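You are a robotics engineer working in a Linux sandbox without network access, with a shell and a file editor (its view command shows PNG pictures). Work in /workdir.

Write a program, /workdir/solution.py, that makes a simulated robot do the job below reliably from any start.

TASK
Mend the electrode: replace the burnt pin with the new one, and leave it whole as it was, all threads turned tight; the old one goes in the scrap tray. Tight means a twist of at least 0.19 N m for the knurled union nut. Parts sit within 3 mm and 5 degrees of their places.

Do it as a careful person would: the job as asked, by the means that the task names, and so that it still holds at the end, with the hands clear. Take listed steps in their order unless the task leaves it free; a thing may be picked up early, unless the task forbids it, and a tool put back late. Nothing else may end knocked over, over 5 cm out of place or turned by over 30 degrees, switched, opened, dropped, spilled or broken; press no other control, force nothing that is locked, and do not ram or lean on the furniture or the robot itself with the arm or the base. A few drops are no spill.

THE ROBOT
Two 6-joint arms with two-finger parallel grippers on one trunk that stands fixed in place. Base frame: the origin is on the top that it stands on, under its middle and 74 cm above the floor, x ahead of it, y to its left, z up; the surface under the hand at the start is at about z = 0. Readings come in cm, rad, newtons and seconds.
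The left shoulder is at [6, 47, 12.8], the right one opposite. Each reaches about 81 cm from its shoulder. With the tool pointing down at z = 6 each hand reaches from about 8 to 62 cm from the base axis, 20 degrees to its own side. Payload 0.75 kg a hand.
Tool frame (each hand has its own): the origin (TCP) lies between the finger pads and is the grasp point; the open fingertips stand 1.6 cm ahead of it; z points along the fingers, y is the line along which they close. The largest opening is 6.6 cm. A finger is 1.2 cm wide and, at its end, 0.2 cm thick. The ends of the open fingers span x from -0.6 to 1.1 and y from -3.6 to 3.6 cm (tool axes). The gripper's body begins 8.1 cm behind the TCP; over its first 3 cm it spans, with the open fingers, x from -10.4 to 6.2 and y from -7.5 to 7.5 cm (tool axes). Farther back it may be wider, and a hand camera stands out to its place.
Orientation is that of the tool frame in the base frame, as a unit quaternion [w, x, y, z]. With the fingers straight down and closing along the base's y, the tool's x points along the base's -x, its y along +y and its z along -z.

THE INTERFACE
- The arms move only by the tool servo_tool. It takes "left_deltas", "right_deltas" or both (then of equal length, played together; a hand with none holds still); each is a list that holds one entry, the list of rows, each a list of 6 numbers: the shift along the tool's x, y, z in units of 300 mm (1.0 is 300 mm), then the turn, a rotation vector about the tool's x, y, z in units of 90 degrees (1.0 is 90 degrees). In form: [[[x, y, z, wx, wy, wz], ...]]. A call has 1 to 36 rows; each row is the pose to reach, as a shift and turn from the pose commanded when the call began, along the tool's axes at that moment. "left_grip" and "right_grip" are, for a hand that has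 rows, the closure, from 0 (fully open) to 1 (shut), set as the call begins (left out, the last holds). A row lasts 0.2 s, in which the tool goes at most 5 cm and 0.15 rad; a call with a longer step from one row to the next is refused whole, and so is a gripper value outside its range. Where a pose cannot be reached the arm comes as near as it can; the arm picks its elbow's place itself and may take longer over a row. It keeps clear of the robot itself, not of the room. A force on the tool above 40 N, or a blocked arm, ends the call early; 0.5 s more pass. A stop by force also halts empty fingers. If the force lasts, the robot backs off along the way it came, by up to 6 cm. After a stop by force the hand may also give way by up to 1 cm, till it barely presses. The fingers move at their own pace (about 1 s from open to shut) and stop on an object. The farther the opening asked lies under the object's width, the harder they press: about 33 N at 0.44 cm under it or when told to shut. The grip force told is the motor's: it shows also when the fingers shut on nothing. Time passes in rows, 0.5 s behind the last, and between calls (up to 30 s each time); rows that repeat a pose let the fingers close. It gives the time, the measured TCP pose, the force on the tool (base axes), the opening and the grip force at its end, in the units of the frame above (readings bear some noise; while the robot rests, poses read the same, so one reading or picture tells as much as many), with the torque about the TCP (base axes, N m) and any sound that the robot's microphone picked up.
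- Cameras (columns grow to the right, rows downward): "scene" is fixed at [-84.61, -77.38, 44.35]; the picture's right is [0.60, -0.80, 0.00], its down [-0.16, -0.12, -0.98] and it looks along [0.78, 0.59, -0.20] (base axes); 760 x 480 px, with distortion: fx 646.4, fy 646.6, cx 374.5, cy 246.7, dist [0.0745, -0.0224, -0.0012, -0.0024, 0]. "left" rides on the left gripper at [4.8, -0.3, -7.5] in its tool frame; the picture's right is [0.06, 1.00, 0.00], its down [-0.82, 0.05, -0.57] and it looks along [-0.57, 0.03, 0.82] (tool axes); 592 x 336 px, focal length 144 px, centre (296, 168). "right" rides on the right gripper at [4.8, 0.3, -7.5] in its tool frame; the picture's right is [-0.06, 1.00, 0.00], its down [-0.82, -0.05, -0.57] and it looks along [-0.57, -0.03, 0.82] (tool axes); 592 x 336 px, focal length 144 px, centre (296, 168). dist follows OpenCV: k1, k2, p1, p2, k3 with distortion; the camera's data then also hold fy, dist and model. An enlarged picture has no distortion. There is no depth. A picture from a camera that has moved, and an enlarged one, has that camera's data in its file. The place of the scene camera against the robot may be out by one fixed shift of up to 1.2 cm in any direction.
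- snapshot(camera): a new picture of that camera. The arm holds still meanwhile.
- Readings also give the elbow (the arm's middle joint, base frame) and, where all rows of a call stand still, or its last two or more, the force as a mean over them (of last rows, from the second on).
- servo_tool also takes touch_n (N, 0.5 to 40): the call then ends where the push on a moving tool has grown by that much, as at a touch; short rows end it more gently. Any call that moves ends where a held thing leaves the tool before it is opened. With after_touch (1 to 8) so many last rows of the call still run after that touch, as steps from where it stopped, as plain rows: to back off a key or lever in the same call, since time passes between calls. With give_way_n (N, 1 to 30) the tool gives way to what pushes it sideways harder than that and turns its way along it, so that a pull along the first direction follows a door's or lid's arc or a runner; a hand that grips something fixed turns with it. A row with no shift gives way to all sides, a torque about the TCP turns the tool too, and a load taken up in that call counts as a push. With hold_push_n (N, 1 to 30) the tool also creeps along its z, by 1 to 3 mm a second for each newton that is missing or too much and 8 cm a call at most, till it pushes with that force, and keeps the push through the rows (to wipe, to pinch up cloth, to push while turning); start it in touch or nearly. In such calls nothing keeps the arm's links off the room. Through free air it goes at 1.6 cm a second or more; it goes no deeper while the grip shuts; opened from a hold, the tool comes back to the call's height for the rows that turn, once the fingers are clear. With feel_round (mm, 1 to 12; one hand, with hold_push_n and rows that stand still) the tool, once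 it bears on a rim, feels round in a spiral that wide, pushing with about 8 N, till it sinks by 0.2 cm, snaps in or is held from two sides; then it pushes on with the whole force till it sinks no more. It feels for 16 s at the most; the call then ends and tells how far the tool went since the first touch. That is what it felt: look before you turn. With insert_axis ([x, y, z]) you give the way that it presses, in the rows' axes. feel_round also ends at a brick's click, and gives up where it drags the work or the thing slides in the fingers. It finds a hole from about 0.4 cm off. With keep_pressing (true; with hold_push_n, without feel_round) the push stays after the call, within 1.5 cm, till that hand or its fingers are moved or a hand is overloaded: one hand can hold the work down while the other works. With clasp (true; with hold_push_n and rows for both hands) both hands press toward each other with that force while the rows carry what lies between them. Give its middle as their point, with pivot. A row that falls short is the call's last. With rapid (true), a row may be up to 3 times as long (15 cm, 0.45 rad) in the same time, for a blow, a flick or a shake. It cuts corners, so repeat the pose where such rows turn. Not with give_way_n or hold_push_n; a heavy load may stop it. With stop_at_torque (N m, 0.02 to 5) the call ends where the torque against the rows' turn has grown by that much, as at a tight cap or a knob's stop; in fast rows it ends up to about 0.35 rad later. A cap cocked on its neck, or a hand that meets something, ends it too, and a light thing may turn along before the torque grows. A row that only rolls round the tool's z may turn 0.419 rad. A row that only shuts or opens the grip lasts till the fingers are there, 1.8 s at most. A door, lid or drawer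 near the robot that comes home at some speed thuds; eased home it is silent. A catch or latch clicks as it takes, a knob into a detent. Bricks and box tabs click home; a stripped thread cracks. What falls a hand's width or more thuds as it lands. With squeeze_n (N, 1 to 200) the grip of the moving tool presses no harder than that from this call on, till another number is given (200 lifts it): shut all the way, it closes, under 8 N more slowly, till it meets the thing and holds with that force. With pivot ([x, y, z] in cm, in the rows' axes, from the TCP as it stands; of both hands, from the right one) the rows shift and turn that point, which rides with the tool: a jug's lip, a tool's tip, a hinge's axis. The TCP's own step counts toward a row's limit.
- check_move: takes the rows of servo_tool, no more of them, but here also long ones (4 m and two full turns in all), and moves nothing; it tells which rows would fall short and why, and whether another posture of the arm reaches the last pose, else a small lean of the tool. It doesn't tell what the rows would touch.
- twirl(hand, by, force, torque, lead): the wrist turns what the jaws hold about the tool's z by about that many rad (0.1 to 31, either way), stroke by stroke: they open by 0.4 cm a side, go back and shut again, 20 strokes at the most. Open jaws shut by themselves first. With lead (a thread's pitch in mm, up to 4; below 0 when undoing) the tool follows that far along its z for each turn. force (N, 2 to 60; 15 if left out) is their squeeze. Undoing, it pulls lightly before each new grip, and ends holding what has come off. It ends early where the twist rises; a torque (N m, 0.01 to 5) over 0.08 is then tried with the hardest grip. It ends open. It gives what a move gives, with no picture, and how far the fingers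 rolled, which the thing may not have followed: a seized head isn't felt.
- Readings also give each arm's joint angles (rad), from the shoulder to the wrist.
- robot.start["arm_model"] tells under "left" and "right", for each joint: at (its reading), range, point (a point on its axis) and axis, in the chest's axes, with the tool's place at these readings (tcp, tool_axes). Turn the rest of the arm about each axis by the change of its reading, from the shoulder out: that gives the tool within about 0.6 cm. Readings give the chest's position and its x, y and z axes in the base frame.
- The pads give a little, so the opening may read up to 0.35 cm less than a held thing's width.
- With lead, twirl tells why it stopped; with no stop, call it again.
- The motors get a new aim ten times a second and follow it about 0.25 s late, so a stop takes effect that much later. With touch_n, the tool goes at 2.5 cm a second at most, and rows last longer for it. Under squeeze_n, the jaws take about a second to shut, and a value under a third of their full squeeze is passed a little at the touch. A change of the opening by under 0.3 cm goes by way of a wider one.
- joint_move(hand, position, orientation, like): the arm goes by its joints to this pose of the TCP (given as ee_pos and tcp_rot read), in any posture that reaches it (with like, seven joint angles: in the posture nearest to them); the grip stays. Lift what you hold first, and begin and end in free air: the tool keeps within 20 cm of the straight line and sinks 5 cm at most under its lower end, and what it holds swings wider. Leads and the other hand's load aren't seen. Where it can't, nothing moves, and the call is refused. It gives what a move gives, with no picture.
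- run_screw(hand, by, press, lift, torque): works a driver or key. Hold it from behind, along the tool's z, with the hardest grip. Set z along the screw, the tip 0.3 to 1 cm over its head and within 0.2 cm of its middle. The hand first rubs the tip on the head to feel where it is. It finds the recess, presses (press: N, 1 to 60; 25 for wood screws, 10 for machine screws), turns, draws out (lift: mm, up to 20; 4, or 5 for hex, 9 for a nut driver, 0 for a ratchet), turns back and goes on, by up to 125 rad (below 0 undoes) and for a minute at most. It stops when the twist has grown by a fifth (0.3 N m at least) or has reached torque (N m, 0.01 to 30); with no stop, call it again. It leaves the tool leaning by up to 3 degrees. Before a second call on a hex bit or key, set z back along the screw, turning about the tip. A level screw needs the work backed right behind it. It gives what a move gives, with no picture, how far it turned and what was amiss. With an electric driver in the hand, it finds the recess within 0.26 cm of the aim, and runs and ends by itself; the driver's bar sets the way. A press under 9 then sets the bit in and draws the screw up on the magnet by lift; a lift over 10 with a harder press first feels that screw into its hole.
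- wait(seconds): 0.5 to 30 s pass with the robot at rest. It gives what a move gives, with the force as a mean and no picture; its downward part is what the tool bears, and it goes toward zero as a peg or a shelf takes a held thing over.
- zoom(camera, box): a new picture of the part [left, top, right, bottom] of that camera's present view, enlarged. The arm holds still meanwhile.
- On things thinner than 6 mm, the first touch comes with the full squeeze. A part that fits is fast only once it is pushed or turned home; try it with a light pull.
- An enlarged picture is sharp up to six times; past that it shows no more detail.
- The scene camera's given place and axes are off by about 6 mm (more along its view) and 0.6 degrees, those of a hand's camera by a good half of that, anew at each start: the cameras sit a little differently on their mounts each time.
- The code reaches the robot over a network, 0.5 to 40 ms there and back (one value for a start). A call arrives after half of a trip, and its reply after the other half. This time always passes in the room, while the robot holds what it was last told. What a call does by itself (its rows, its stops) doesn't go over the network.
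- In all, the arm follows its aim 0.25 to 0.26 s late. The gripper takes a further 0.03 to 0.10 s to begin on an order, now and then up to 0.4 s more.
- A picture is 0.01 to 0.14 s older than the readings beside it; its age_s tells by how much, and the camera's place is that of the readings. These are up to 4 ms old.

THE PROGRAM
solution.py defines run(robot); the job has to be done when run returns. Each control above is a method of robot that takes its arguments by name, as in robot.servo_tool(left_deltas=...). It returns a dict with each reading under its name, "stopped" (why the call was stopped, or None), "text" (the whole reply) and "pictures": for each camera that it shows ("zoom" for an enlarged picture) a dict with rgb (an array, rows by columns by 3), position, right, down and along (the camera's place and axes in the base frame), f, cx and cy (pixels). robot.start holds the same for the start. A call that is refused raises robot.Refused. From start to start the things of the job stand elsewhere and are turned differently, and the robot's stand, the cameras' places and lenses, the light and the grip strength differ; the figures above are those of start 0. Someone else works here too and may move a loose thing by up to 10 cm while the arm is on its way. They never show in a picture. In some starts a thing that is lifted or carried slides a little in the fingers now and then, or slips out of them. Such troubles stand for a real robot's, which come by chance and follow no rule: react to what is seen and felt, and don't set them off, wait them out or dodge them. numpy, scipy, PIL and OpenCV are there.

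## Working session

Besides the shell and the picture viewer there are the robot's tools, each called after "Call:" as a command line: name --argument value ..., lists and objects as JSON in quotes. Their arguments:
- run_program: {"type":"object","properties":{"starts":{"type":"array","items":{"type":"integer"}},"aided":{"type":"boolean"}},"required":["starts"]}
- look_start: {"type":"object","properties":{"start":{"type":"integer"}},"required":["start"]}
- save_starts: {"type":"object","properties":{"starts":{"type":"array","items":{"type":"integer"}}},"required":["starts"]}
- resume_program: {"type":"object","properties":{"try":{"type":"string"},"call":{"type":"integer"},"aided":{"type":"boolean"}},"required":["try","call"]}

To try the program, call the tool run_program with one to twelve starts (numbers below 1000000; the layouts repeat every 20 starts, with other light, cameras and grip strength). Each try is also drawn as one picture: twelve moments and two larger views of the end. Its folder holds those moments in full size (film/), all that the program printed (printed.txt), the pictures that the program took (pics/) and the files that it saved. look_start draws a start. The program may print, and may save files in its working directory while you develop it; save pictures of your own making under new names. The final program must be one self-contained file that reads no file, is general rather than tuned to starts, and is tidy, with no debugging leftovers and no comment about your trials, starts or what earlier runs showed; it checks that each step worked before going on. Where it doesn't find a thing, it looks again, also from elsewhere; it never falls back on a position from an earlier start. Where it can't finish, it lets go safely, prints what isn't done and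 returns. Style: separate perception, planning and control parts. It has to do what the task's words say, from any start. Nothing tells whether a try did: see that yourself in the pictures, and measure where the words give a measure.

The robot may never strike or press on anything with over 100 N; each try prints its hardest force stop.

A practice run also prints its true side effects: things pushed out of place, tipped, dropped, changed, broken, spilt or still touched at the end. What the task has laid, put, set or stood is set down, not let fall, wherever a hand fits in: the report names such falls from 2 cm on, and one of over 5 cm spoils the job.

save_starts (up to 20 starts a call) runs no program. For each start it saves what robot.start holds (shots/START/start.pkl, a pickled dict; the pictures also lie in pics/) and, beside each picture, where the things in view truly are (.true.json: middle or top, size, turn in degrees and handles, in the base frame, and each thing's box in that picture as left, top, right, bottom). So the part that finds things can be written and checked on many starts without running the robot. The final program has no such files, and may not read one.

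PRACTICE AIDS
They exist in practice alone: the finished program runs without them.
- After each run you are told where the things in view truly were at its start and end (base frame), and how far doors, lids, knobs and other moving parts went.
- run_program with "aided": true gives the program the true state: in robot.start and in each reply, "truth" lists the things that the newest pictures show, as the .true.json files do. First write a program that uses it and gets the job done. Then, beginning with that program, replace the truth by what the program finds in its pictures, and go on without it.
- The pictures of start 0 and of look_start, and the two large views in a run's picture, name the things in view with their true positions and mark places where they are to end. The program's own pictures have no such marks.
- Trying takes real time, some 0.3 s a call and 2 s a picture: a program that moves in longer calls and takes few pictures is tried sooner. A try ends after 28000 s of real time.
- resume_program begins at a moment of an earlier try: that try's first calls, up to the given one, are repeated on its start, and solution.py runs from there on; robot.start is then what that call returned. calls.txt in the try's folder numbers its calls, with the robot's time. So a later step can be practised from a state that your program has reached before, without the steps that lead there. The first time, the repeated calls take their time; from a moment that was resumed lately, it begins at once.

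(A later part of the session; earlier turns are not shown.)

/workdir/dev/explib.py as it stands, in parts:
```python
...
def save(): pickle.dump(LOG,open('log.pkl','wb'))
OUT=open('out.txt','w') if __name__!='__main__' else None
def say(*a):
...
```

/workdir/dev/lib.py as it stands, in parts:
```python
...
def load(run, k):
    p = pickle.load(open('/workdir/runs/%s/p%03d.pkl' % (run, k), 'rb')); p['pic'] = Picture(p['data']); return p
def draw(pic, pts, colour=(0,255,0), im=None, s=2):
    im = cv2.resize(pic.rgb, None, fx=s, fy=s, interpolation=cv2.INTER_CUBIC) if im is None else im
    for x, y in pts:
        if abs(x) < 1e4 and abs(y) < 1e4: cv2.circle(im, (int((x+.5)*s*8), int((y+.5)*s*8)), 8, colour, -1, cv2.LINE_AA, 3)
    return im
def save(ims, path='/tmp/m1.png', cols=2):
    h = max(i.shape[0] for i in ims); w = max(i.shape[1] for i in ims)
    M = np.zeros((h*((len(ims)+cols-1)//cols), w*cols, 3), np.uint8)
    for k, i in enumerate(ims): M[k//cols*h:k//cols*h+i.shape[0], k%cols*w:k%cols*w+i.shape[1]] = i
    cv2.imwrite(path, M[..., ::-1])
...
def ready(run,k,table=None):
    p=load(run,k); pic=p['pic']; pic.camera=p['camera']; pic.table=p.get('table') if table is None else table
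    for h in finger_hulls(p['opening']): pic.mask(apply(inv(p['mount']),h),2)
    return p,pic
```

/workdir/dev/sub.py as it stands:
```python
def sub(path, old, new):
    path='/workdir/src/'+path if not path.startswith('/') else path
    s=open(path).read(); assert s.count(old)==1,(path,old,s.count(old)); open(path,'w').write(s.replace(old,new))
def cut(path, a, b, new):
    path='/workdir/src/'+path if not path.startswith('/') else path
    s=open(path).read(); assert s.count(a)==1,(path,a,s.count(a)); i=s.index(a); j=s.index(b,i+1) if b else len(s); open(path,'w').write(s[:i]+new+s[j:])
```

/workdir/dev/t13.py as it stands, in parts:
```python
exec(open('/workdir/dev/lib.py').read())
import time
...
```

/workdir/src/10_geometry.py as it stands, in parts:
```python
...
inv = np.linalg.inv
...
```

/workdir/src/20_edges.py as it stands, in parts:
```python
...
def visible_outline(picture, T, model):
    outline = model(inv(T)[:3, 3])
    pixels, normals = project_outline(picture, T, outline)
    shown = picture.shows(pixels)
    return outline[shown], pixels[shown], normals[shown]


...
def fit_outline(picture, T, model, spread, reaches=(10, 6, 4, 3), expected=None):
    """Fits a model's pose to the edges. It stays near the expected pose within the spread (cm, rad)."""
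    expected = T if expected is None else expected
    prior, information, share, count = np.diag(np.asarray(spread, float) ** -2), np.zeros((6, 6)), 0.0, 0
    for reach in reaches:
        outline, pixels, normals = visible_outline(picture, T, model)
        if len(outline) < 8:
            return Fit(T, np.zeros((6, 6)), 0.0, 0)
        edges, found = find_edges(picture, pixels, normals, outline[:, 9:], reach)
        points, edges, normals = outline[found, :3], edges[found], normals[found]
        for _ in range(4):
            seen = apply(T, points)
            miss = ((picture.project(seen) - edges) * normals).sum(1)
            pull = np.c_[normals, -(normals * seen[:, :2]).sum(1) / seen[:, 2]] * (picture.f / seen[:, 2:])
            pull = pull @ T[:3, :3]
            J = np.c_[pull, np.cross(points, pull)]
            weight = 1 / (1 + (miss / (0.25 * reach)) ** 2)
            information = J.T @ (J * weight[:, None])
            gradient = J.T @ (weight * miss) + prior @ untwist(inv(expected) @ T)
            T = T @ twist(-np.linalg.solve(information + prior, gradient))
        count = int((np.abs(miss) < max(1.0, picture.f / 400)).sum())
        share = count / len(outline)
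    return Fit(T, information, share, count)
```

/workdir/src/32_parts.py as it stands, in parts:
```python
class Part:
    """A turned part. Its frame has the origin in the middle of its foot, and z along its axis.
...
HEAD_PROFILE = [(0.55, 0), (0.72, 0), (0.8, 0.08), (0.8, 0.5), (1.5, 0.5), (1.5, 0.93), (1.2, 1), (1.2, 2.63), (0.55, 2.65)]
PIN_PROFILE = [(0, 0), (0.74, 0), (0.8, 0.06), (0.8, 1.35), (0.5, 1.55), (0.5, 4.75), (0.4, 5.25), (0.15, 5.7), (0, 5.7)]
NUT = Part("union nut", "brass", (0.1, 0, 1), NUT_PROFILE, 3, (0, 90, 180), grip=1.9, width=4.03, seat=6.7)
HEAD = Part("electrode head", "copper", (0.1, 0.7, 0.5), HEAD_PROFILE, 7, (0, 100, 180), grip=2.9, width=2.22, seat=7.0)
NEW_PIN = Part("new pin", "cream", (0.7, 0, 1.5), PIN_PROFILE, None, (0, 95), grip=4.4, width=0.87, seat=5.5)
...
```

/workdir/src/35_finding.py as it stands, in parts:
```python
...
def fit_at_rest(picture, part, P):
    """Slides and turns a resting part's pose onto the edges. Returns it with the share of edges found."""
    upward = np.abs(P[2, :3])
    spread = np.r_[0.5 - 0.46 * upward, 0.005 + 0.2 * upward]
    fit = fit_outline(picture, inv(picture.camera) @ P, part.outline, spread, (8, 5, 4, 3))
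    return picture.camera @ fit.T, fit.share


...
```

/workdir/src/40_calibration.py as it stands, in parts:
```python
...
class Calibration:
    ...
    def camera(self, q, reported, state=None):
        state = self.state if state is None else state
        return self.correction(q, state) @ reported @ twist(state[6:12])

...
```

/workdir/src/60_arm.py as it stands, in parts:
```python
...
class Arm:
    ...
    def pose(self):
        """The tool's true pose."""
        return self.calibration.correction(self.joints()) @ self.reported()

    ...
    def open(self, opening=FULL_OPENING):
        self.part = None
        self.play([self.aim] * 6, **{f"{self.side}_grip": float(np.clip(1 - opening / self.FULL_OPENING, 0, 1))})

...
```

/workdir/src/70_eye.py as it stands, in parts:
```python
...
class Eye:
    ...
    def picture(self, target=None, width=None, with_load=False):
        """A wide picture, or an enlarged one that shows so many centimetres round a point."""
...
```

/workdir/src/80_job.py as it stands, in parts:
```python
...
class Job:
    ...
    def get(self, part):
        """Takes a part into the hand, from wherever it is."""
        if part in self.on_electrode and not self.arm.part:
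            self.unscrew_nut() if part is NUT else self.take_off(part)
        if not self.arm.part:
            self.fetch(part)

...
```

```bash
cd /workdir; for s in 40 56 61 62 63 67; do echo "== $s"; grep -A0 '^follow\|^tray\|TROUBLE\|contents\|^sight' runs/018_start$s/out.txt | head -14 | cut -c1-150; done; grep -B12 -m1 TROUBLE runs/018_start63/out.txt | cut -c1-200
```

```text
== 40
follow union nut [  6.42 -14.8    0.01] 0.324 0.745
TROUBLE the union nut does not stand where it was put 232.3
--
sight union nut (array([  6.4 , -14.85,   0.01]), 0, np.float64(0.78))
--
follow union nut [  6.46 -14.8    0.  ] 0.259 0.736
TROUBLE the union nut is no longer where it was 242.9
--
sight union nut (array([  6.44, -14.85,   0.05]), 0, np.float64(0.81))
--
follow union nut [  6.43 -14.84   0.01] 0.302 0.747
TROUBLE the union nut is no longer where it was 253.6
--
sight union nut (array([  6.42, -14.85,   0.01]), 0, np.float64(0.72))
== 56
follow union nut [-9.36 -6.26  0.03] 0.547 0.755
--
follow electrode head [ -7.39 -13.41  -0.  ] 0.119 0.917
TROUBLE the electrode head does not stand where it was put 301.4
--
sight electrode head (array([ -7.45, -13.39,   0.  ]), 0, np.float64(0.92))
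--
follow electrode head [ -7.44 -13.44  -0.  ] 0.109 0.907
TROUBLE the electrode head is no longer where it was 312.2
--
sight electrode head (array([ -7.49, -13.45,   0.01]), 0, np.float64(0.92))
--
follow electrode head [ -7.4  -13.43  -0.  ] 0.271 0.922
TROUBLE the electrode head is no longer where it was 325.0
== 61
follow union nut [ 9.4  -0.09  0.01] 0.46 0.745
--
follow electrode head [ 9.46  5.14 -0.02] 0.636 0.912
--
tray [-3.29 22.1   0.  ] (array([ 0.87, 22.59,  0.  ]), False)
--
tray [ 0.87 22.59  0.  ] (array([ 0.77, 22.69,  0.  ]), False)
--
tray [ 0.77 22.69  0.  ] (array([ 0.78, 22.69,  0.  ]), False)
--
tray [ 2.4  11.76  0.  ] (array([ 0.92, 19.76,  0.  ]), False)
--
tray [ 0.92 19.76  0.  ] (array([ 0.78, 22.67,  0.  ]), False)
--
== 62
follow union nut [-9.47 -2.52  0.02] 0.507 0.749
--
follow electrode head [ -8.29 -10.51   0.02] 0.629 0.935
--
tray [-3.67 22.1   0.  ] (array([ 1.77, 23.08,  0.  ]), False)
--
tray [ 1.77 23.08  0.  ] (array([ 1.67, 22.75,  0.  ]), False)
--
tray [ 1.67 22.75  0.  ] (array([ 1.7 , 22.73,  0.  ]), False)
--
tray [ 2.77 11.68  0.  ] (array([ 1.32, 20.09,  0.  ]), False)
--
tray [ 1.32 20.09  0.  ] (array([ 1.62, 22.71,  0.  ]), False)
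--
== 63
follow union nut [ 9.42 -0.15  0.  ] 0.464 0.769
--
follow electrode head [ 9.49 -6.83 -0.01] 0.687 0.922
--
tray [ 0.11 22.69  0.  ] (array([ 0.89, 22.61,  0.  ]), False)
--
tray [ 0.89 22.61  0.  ] (array([ 0.9 , 22.68,  0.  ]), False)
--
tray [ 0.9  22.68  0.  ] (array([ 0.91, 22.7 ,  0.  ]), False)
--
tray [ 0.82 11.97  0.  ] (array([ 1.03, 19.45,  0.  ]), False)
--
tray [ 1.03 19.45  0.  ] (array([ 0.96, 22.6 ,  0.  ]), False)
--
== 67
follow union nut [  6.97 -11.8    0.01] 0.414 0.768
--
follow electrode head [ -7.57 -13.9    0.  ] 0.609 0.921
--
tray [ 0.33 22.79  0.  ] (array([ 0.35, 22.8 ,  0.  ]), False)
--
tray [ 0.35 22.8   0.  ] (array([ 0.34, 22.79,  0.  ]), False)
--
tray [ 0.34 22.79  0.  ] (array([ 0.34, 22.79,  0.  ]), False)
--
tray [ 1.5  11.91  0.  ] (array([ 0.44, 20.45,  0.  ]), False)
--
tray [ 0.44 20.45  0.  ] (array([ 0.32, 22.75,  0.  ]), False)
--
  pic 37 call 155
tray [ 0.96 22.6   0.  ] (array([ 0.95, 22.64,  0.  ]), False)
   [156 servo_tool] None | right hand out of reach, approached as far as the arm can: row 5 (row 5: the arm would meet the robot's body; short by 1.0 cm and 0.017 rad)
  pic 38 call 157
tray [-13.42   8.94   0.  ] (array([ 1.02, 22.04,  0.  ]), False)
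  pic 39 call 159
tray [ 1.02 22.04  0.  ] (array([ 0.73, 22.65,  0.  ]), False)
  pic 40 call 161
tray [ 0.73 22.65  0.  ] (array([ 0.74, 22.74,  0.  ]), False)
  pic 41 call 163
tray [14.51  7.02  0.  ] (array([ 0.76, 22.37,  0.  ]), True)
glide [ 0.68 20.93  5.86] miss [7.37 3.37 0.94] [ 6.58  1.06 -7.53]
TROUBLE something is in the hand's way 335.7
```

```bash
cd /workdir; cat > dev/pick.py <<'EOF'
# pick.py "regex following the pic line" n run...   -> montage of the first n such pictures of each run
exec(open('/workdir/dev/lib.py').read())
import re
def picks(run, pattern):
    t=open('/workdir/runs/%s/out.txt'%run).read()
    return [int(k) for k in re.findall(r'pic (\d+) call \d+\n(?:   rests.*\n)*(?:'+pattern+')',t)]
if __name__=='__main__':
    ims=[]
    for run in sys.argv[3:]:
        for k in picks(run,sys.argv[1])[:int(sys.argv[2])]:
            p,pic=ready(run,k); im=pic.rgb.copy(); cv2.putText(im,'%s %d'%(run,k),(2,14),0,.5,(255,255,0),1); ims.append(im)
    save(ims,cols=3)
EOF
python3 dev/pick.py 'tray' 3 018_start61 018_start56; cp /tmp/m1.png /tmp/m2.png;  python3 dev/pick.py 'follow' 3 018_start40 018_start56 018_start67
```

```text
(no output)
```

View /tmp/m2.png

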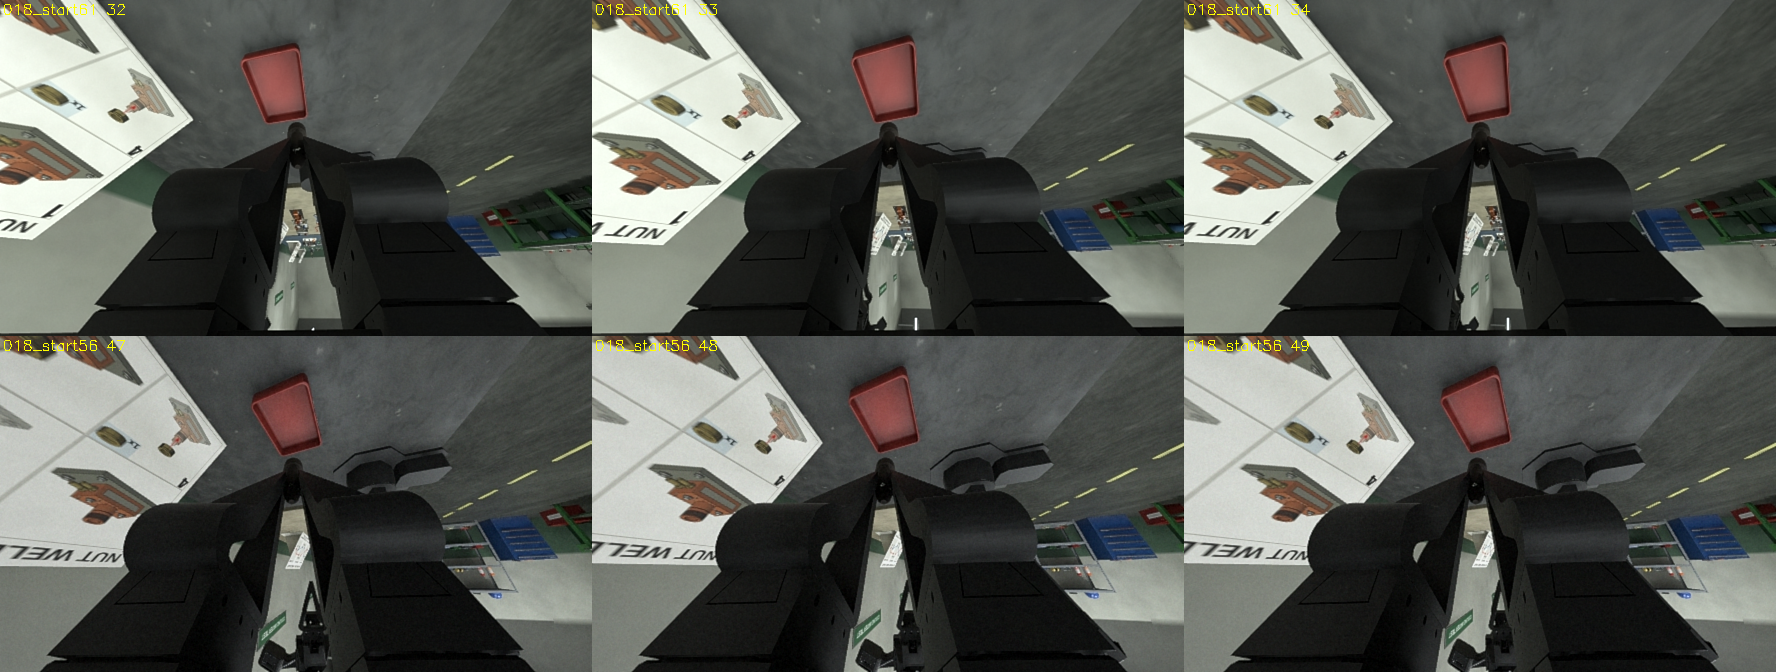

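View /tmp/m1.png

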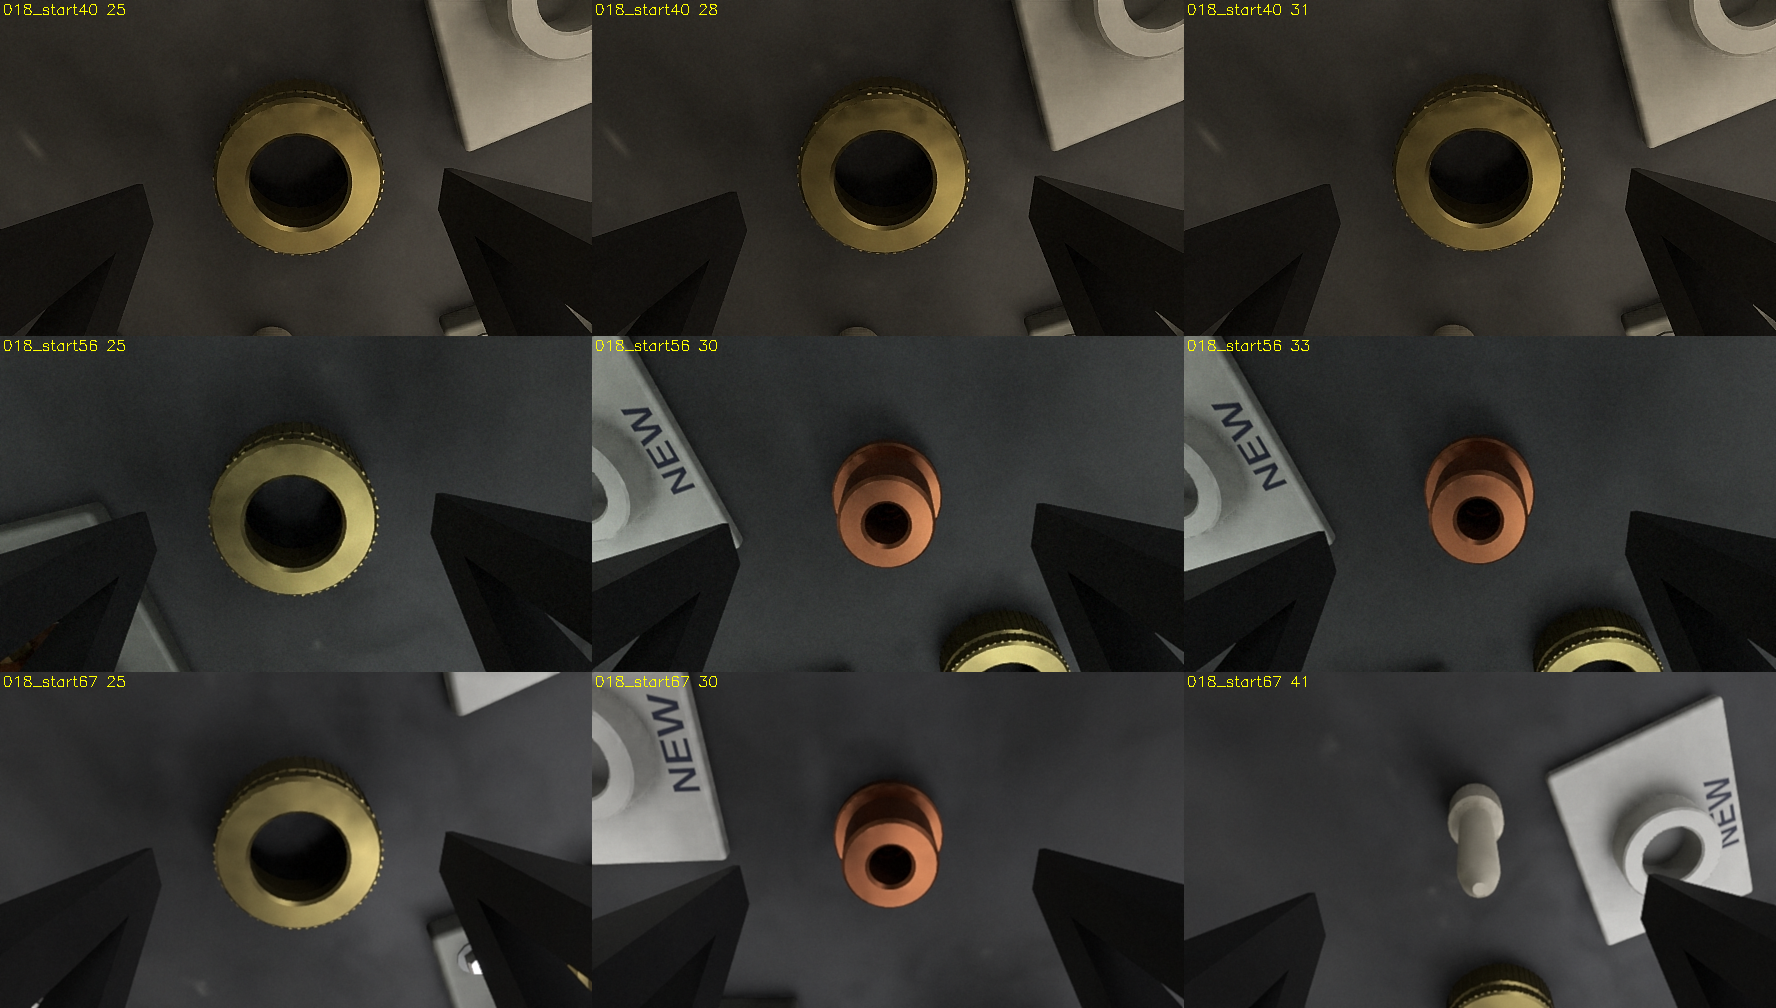

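```bash
cd /workdir; grep -n 'servo_tool\]' runs/01[78]_start*/out.txt | cut -c1-330 | head -20; cat > /tmp/a.py <<'EOF'
exec(open('/workdir/dev/pick.py').read().split("if __name__")[0])
ims=[]
for run in sorted(glob.glob('/workdir/runs/01[78]_start*')):
    run=run.split('/')[-1]
    t=open('/workdir/runs/%s/out.txt'%run).read()
    for k,n,v in re.findall(r'pic (\d+) call \d+\nfollow ([a-z ]+) \[(.*?)\]',t)[:3]:
        part={'new pin':NEW_PIN,'electrode head':HEAD,'union nut':NUT}[n]
        p,pic=ready(run,int(k)); P=pose([float(x) for x in v.split()]); P[2,3]=0
        f=fit_outline(pic,inv(pic.camera)@P,part.outline,(.5,.5,.4,.005,.005,.005),(8,5,4,3))
        Q=pic.camera@f.T; tt=tr(p,{'union nut':'knurled union nut'}.get(n,n)); ax=np.round(p['bench'][:3,3]*(1,1,0)/5-(.6,0,0))*5+(3,0,0)
        print(run,k,n,Q[:3,3],'err',(Q[:3,3]+ax-tt)[:2],round(f.share,2),'benchz',round(p['bench'][2,3],2))
        if run in('018_start40','018_start56','018_start67') and len(ims)<9:
            o,px,nn=visible_outline(pic,f.T,part.outline); ims.append(draw(pic,px,s=2)[100:600,340:840])
save(ims,cols=3)
EOF
python3 /tmp/a.py
```

```text
runs/018_start63/out.txt:156:   [156 servo_tool] None | right hand out of reach, approached as far as the arm can: row 5 (row 5: the arm would meet the robot's body; short by 1.0 cm and 0.017 rad)
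017_start40 25 union nut [  6.458 -14.988   0.343] err [ 0.158 -0.088] 0.71 benchz -0.2
017_start40 30 electrode head [ 8.436 10.622 -0.111] err [ 0.136 -0.078] 0.72 benchz -0.2
017_start56 24 union nut [-9.526 -5.885  0.206] err [ 0.074 -0.185] 0.73 benchz -0.13
017_start56 29 electrode head [ -7.517 -12.993   0.044] err [0.283 0.007] 0.69 benchz -0.13
017_start61 25 union nut [ 9.345 -0.123  0.202] err [ 0.145 -0.223] 0.77 benchz -0.19
017_start61 30 electrode head [ 9.552  5.032 -0.064] err [ 0.152 -0.168] 0.71 benchz -0.19
017_start63 25 union nut [9.484 0.004 0.124] err [-0.016 -0.196] 0.76 benchz -0.09
017_start63 30 electrode head [ 9.455  6.563 -0.107] err [ 0.155 -0.137] 0.64 benchz -0.09
017_start67 25 union nut [  6.963 -12.179   0.238] err [0.263 0.121] 0.73 benchz -0.26
017_start67 30 electrode head [ -7.612 -13.952   0.069] err [0.088 0.048] 0.63 benchz -0.26
017_start68 25 union nut [-9.529 -0.105  0.197] err [-0.029  0.095] 0.68 benchz -0.05
017_start68 30 electrode head [-9.503 -6.876  0.026] err [-0.103  0.224] 0.73 benchz -0.05
017_start70 24 union nut [-9.457 -1.391  0.217] err [-0.057  0.009] 0.73 benchz -0.15
017_start70 29 electrode head [-9.438 -8.558  0.076] err [-0.038  0.142] 0.83 benchz -0.15
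018_start40 25 union nut [  6.383 -14.967   0.345] err [ 0.183 -0.067] 0.71 benchz -0.19
018_start40 28 union nut [  6.424 -14.945   0.334] err [ 0.224 -0.045] 0.67 benchz -0.19
018_start40 31 union nut [  6.392 -14.981   0.338] err [ 0.192 -0.081] 0.67 benchz -0.19
018_start56 25 union nut [-9.384 -6.379  0.231] err [ 0.116 -0.179] 0.68 benchz -0.24
018_start56 30 electrode head [ -7.403 -13.446   0.093] err [ 0.297 -0.046] 0.74 benchz -0.24
018_start56 33 electrode head [ -7.451 -13.465   0.088] err [ 0.249 -0.065] 0.75 benchz -0.24
018_start61 25 union nut [ 9.359 -0.209  0.215] err [ 0.059 -0.209] 0.77 benchz -0.21
018_start61 30 electrode head [ 9.461  5.159 -0.064] err [ 0.161 -0.141] 0.63 benchz -0.21
018_start62 24 union nut [-9.439 -2.687  0.309] err [-0.339  0.513] 0.71 benchz -0.04
018_start62 29 electrode head [ -8.289 -10.531   0.072] err [-0.689  0.569] 0.73 benchz -0.04
018_start63 25 union nut [ 9.4   -0.206  0.116] err [ 0.    -0.206] 0.68 benchz -0.09
018_start63 30 electrode head [ 9.494 -6.823 -0.025] err [-0.006 -0.123] 0.67 benchz -0.09
018_start67 25 union nut [  6.948 -11.962   0.26 ] err [0.248 0.138] 0.67 benchz -0.34
018_start67 30 electrode head [ -7.568 -13.938   0.075] err [0.132 0.062] 0.7 benchz -0.34
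018_start67 41 new pin [  4.65  -19.569   0.525] err [0.35  0.031] 0.84 benchz -0.34
```

View /tmp/m1.png

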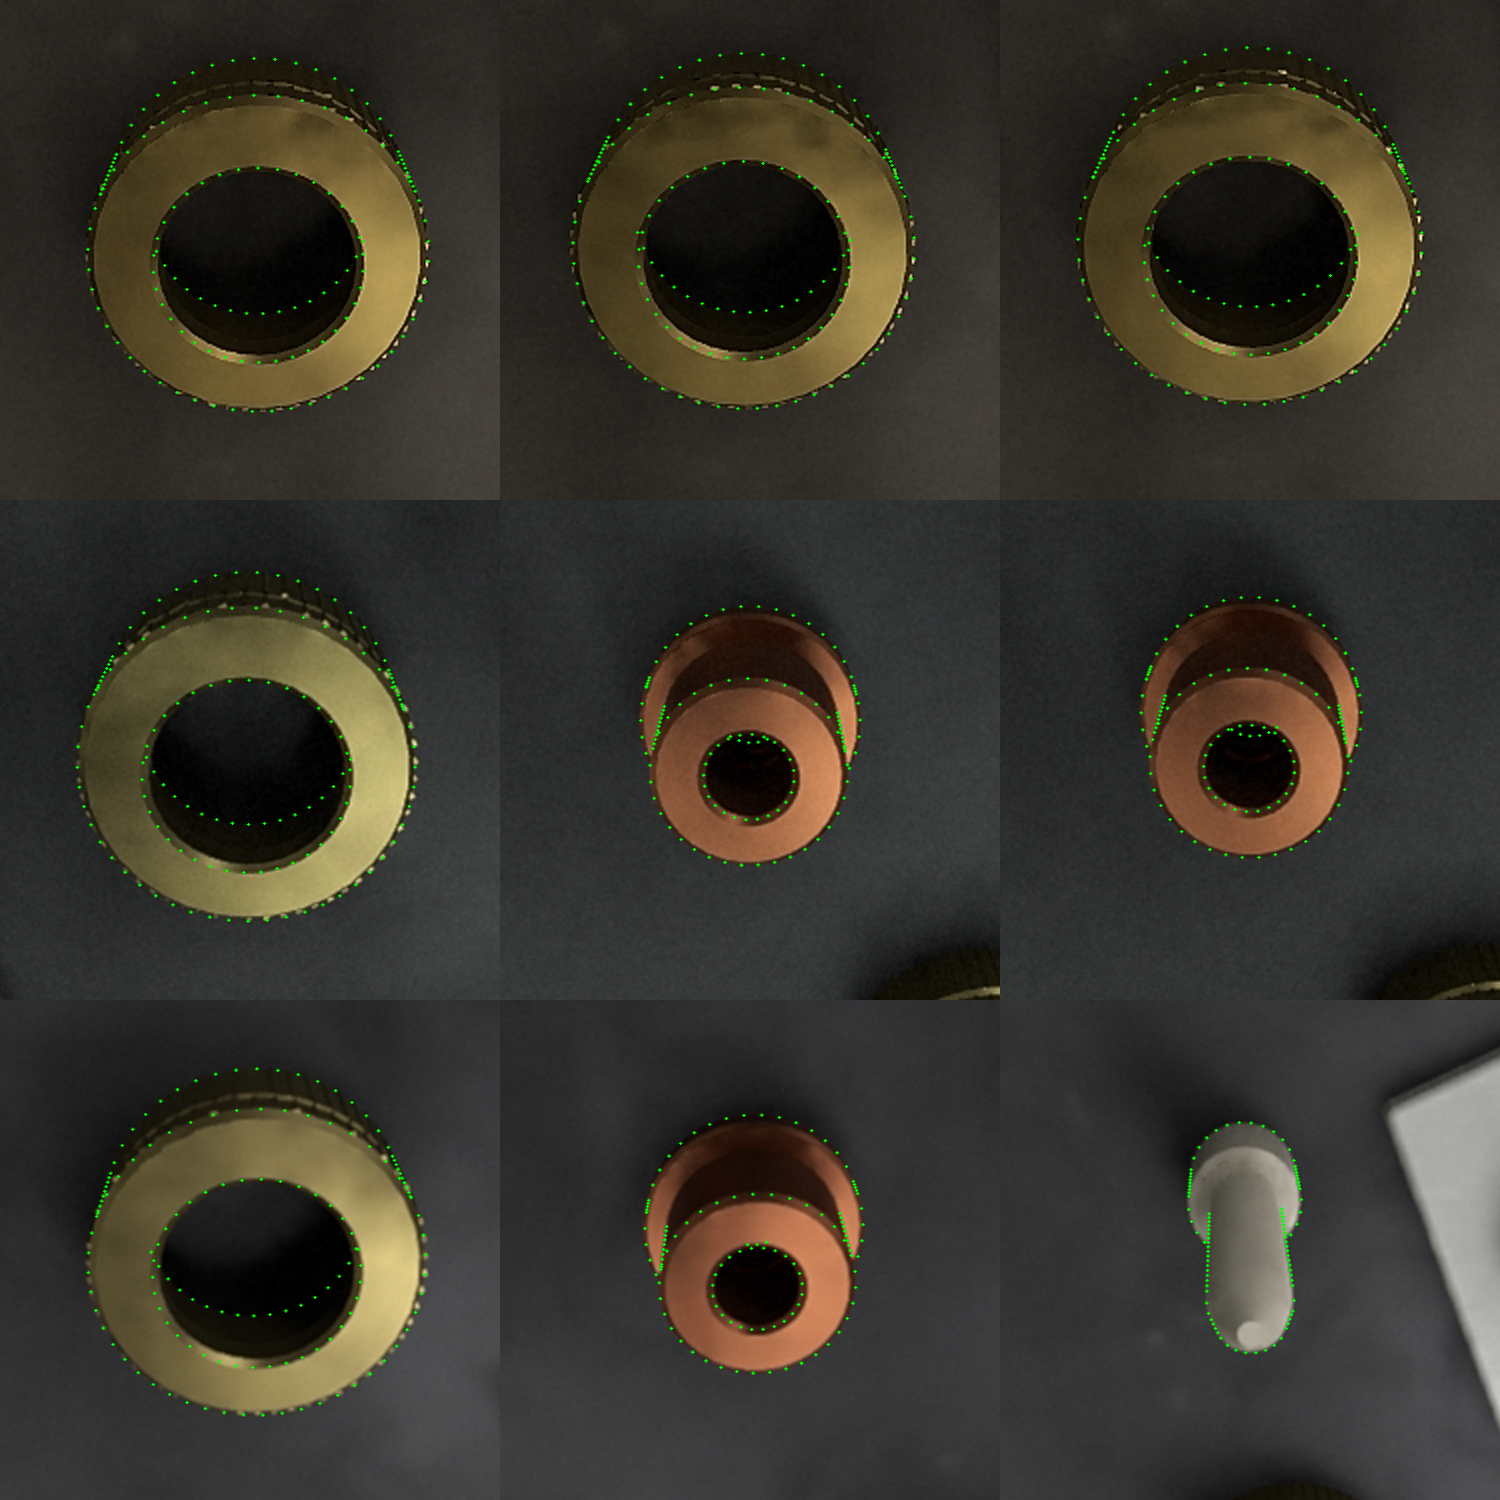

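```bash
cd /workdir; python3 - <<'EOF'
exec(open('/workdir/dev/sub.py').read())
sub('20_edges.py','count = int((np.abs(miss) < max(1.0, picture.f / 400)).sum())','count = int((np.abs(miss) < np.maximum(1.0, 0.06 * picture.f / seen[:, 2])).sum())')
sub('35_finding.py','spread = np.r_[0.5 - 0.46 * upward,','spread = np.r_[0.5 - 0.4 * upward,')
EOF
cat > /tmp/a.py <<'EOF'
exec(open('/workdir/dev/pick.py').read().split("if __name__")[0])
data={}
for run in sorted(glob.glob('/workdir/runs/01[78]_start*')):
    run=run.split('/')[-1]
    t=open('/workdir/runs/%s/out.txt'%run).read()
    for k,n,v in re.findall(r'pic (\d+) call \d+\nfollow ([a-z ]+) \[(.*?)\]',t)[:2]:
        p,pic=ready(run,int(k)); P=pose([float(x) for x in v.split()]); P[2,3]=0
        data.setdefault(n,[]).append((pic,P))
for run,ks in (('014_start40',(20,21)),('014_start56',(22,23)),('014_start54',(20,21)),('014_start57',(22,23)),('018_start67',(41,))):
    t=open('/workdir/runs/%s/out.txt'%run).read()
    for k,v in re.findall(r'pic (\d+) call \d+\n(?:   rests.*\n)*sight new pin \(array\(\[(.*?)\]',t)[:3]:
        p,pic=ready(run,int(k)); P=pose([float(x) for x in v.split(',')]); P[2,3]=0
        data.setdefault('new pin',[]).append((pic,P))
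def ev(part,prof,face):
    q=Part(part.name,part.colour,part.contrast,prof,face,part.rests,1,1,1); r=[]
    for pic,P in data[part.name]:
        f=fit_outline(pic,inv(pic.camera)@P,q.outline,(.5,.5,.4,.005,.005,.005),(8,5,4,3)); r.append(((pic.camera@f.T)[2,3],f.share))
    r=np.array(r); print(part.name,prof[-4:],'z %.2f+-%.2f share %.2f min %.2f'%(r[:,0].mean(),r[:,0].std(),r[:,1].mean(),r[:,1].min()))
for R,h,b in ((2.07,1.85,1.28),(2.1,1.9,1.3),(2.1,1.85,1.3),(2.12,1.9,1.3),(2.1,1.95,1.28),(2.1,1.9,1.33)):
    ev(NUT,[(1.55,0),(R-.09,0),(R,.1),(R,h),(b,h+.03)],3)
ev(NUT,[(1.55,0),(2,0),(2.1,.1),(2.1,1.8),(2.0,1.95),(1.3,1.95)],4)
ev(NUT,[(1.55,0),(2,0),(2.1,.1),(2.1,1.85),(2.0,1.95),(1.33,1.95)],4)
ev(HEAD,HEAD_PROFILE,7)
ev(HEAD,HEAD_PROFILE[:7]+[(1.2,2.62),(1.13,2.7),(.58,2.7)],8)
ev(HEAD,HEAD_PROFILE[:7]+[(1.2,2.62),(1.13,2.7),(.62,2.7)],8)
ev(NEW_PIN,PIN_PROFILE,None)
ev(NEW_PIN,[(0, 0), (0.74, 0), (0.8, 0.06), (0.8, 1.4), (0.5, 1.6), (0.5, 4.85), (0.4, 5.3), (0.17, 5.75), (0, 5.75)],None)
ev(NEW_PIN,[(0, 0), (0.76, 0), (0.82, 0.06), (0.82, 1.45), (0.5, 1.6), (0.5, 4.85), (0.4, 5.3), (0.17, 5.75), (0, 5.75)],None)
ev(NEW_PIN,[(0, 0), (0.76, 0), (0.82, 0.06), (0.82, 1.45), (0.5, 1.6), (0.5, 4.85), (0.4, 5.3), (0.17, 5.75), (0, 5.75)],7)
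EOF
python3 /tmp/a.py; sed -n 150,175p runs/018_start63/out.txt | cut -c1-200
cat > /tmp/b.py <<'EOF'
exec(open('/workdir/dev/lib.py').read())
for k in range(33,44):
    p=load('018_start63',k); print(k,p['call'],p['tool'][:3,3],p['tool'][:3,2],p['joints'])
EOF
python3 /tmp/b.py
```

```text
union nut [(1.9799999999999998, 0), (2.07, 0.1), (2.07, 1.85), (1.28, 1.8800000000000001)] z 0.24+-0.07 share 0.89 min 0.85
union nut [(2.0100000000000002, 0), (2.1, 0.1), (2.1, 1.9), (1.3, 1.93)] z 0.05+-0.06 share 0.88 min 0.83
union nut [(2.0100000000000002, 0), (2.1, 0.1), (2.1, 1.85), (1.3, 1.8800000000000001)] z 0.10+-0.07 share 0.89 min 0.84
union nut [(2.0300000000000002, 0), (2.12, 0.1), (2.12, 1.9), (1.3, 1.93)] z -0.03+-0.06 share 0.89 min 0.83
union nut [(2.0100000000000002, 0), (2.1, 0.1), (2.1, 1.95), (1.28, 1.98)] z 0.00+-0.07 share 0.88 min 0.83
union nut [(2.0100000000000002, 0), (2.1, 0.1), (2.1, 1.9), (1.33, 1.93)] z 0.03+-0.07 share 0.85 min 0.78
union nut [(2.1, 0.1), (2.1, 1.8), (2.0, 1.95), (1.3, 1.95)] z 0.10+-0.07 share 0.90 min 0.86
union nut [(2.1, 0.1), (2.1, 1.85), (2.0, 1.95), (1.33, 1.95)] z 0.07+-0.07 share 0.86 min 0.81
electrode head [(1.5, 0.93), (1.2, 1), (1.2, 2.63), (0.55, 2.65)] z 0.01+-0.07 share 0.91 min 0.87
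electrode head [(1.2, 1), (1.2, 2.62), (1.13, 2.7), (0.58, 2.7)] z -0.01+-0.08 share 0.93 min 0.88
electrode head [(1.2, 1), (1.2, 2.62), (1.13, 2.7), (0.62, 2.7)] z -0.03+-0.08 share 0.90 min 0.80
new pin [(0.5, 4.75), (0.4, 5.25), (0.15, 5.7), (0, 5.7)] z 0.44+-0.20 share 0.80 min 0.71
new pin [(0.5, 4.85), (0.4, 5.3), (0.17, 5.75), (0, 5.75)] z 0.36+-0.19 share 0.81 min 0.71
new pin [(0.5, 4.85), (0.4, 5.3), (0.17, 5.75), (0, 5.75)] z 0.16+-0.14 share 0.81 min 0.72
new pin [(0.5, 4.85), (0.4, 5.3), (0.17, 5.75), (0, 5.75)] z 0.16+-0.15 share 0.82 min 0.74
  pic 35 call 151
tray [ 0.82 11.97  0.  ] (array([ 1.03, 19.45,  0.  ]), False)
  pic 36 call 153
tray [ 1.03 19.45  0.  ] (array([ 0.96, 22.6 ,  0.  ]), False)
  pic 37 call 155
tray [ 0.96 22.6   0.  ] (array([ 0.95, 22.64,  0.  ]), False)
   [156 servo_tool] None | right hand out of reach, approached as far as the arm can: row 5 (row 5: the arm would meet the robot's body; short by 1.0 cm and 0.017 rad)
  pic 38 call 157
tray [-13.42   8.94   0.  ] (array([ 1.02, 22.04,  0.  ]), False)
  pic 39 call 159
tray [ 1.02 22.04  0.  ] (array([ 0.73, 22.65,  0.  ]), False)
  pic 40 call 161
tray [ 0.73 22.65  0.  ] (array([ 0.74, 22.74,  0.  ]), False)
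  pic 41 call 163
tray [14.51  7.02  0.  ] (array([ 0.76, 22.37,  0.  ]), True)
glide [ 0.68 20.93  5.86] miss [7.37 3.37 0.94] [ 6.58  1.06 -7.53]
TROUBLE something is in the hand's way 335.7
  pic 42 call 169
tray [ 0.76 22.37  0.  ] (array([ 0.73, 22.69,  0.  ]), False)
  pic 43 call 171
tray [ 0.73 22.69  0.  ] (array([ 0.68, 22.84,  0.  ]), False)
  pic 44 call 173
tray [ 0.68 22.84  0.  ] (array([ 0.72, 22.88,  0.  ]), False)
  pic 45 call 175
tray [ 0.82 11.97  0.  ] (array([ 0.76, 22.57,  0.  ]), False)
  pic 46 call 177
33 147 [ 0.73  17.03  25.508] [ 0.016  0.317 -0.948] [1.51  0.457 0.86  0.051 1.503 0.115]
34 149 [ 0.74  17.041 25.499] [ 0.016  0.317 -0.948] [1.51  0.457 0.86  0.051 1.503 0.115]
35 151 [ 0.962 12.153 25.236] [ 0.004  0.099 -0.995] [1.497 0.443 0.859 0.051 1.744 0.115]
36 153 [ 1.207 15.489 25.09 ] [ 0.015  0.256 -0.967] [1.497 0.442 0.885 0.051 1.557 0.115]
37 155 [ 1.293 16.771 25.456] [ 0.02   0.308 -0.951] [1.497 0.457 0.859 0.049 1.515 0.115]
38 157 [-6.671 13.539 25.122] [-0.007  0.165 -0.986] [1.655 0.442 0.873 0.04  1.662 0.112]
39 159 [ 7.845 17.371 25.652] [ 0.054  0.409 -0.911] [1.372 0.417 0.946 0.075 1.356 0.105]
40 161 [ 7.959 17.918 25.586] [ 0.054  0.413 -0.909] [1.372 0.442 0.909 0.075 1.365 0.11 ]
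41 163 [20.896  7.266 24.468] [ 0.025  0.155 -0.988] [1.063 0.421 0.927 0.101 1.646 0.117]
42 169 [ 7.97  17.711 25.493] [ 0.057  0.415 -0.908] [1.372 0.428 0.937 0.073 1.349 0.112]
43 171 [ 8.038 17.972 25.691] [ 0.058  0.416 -0.908] [1.372 0.442 0.909 0.073 1.363 0.112]
```

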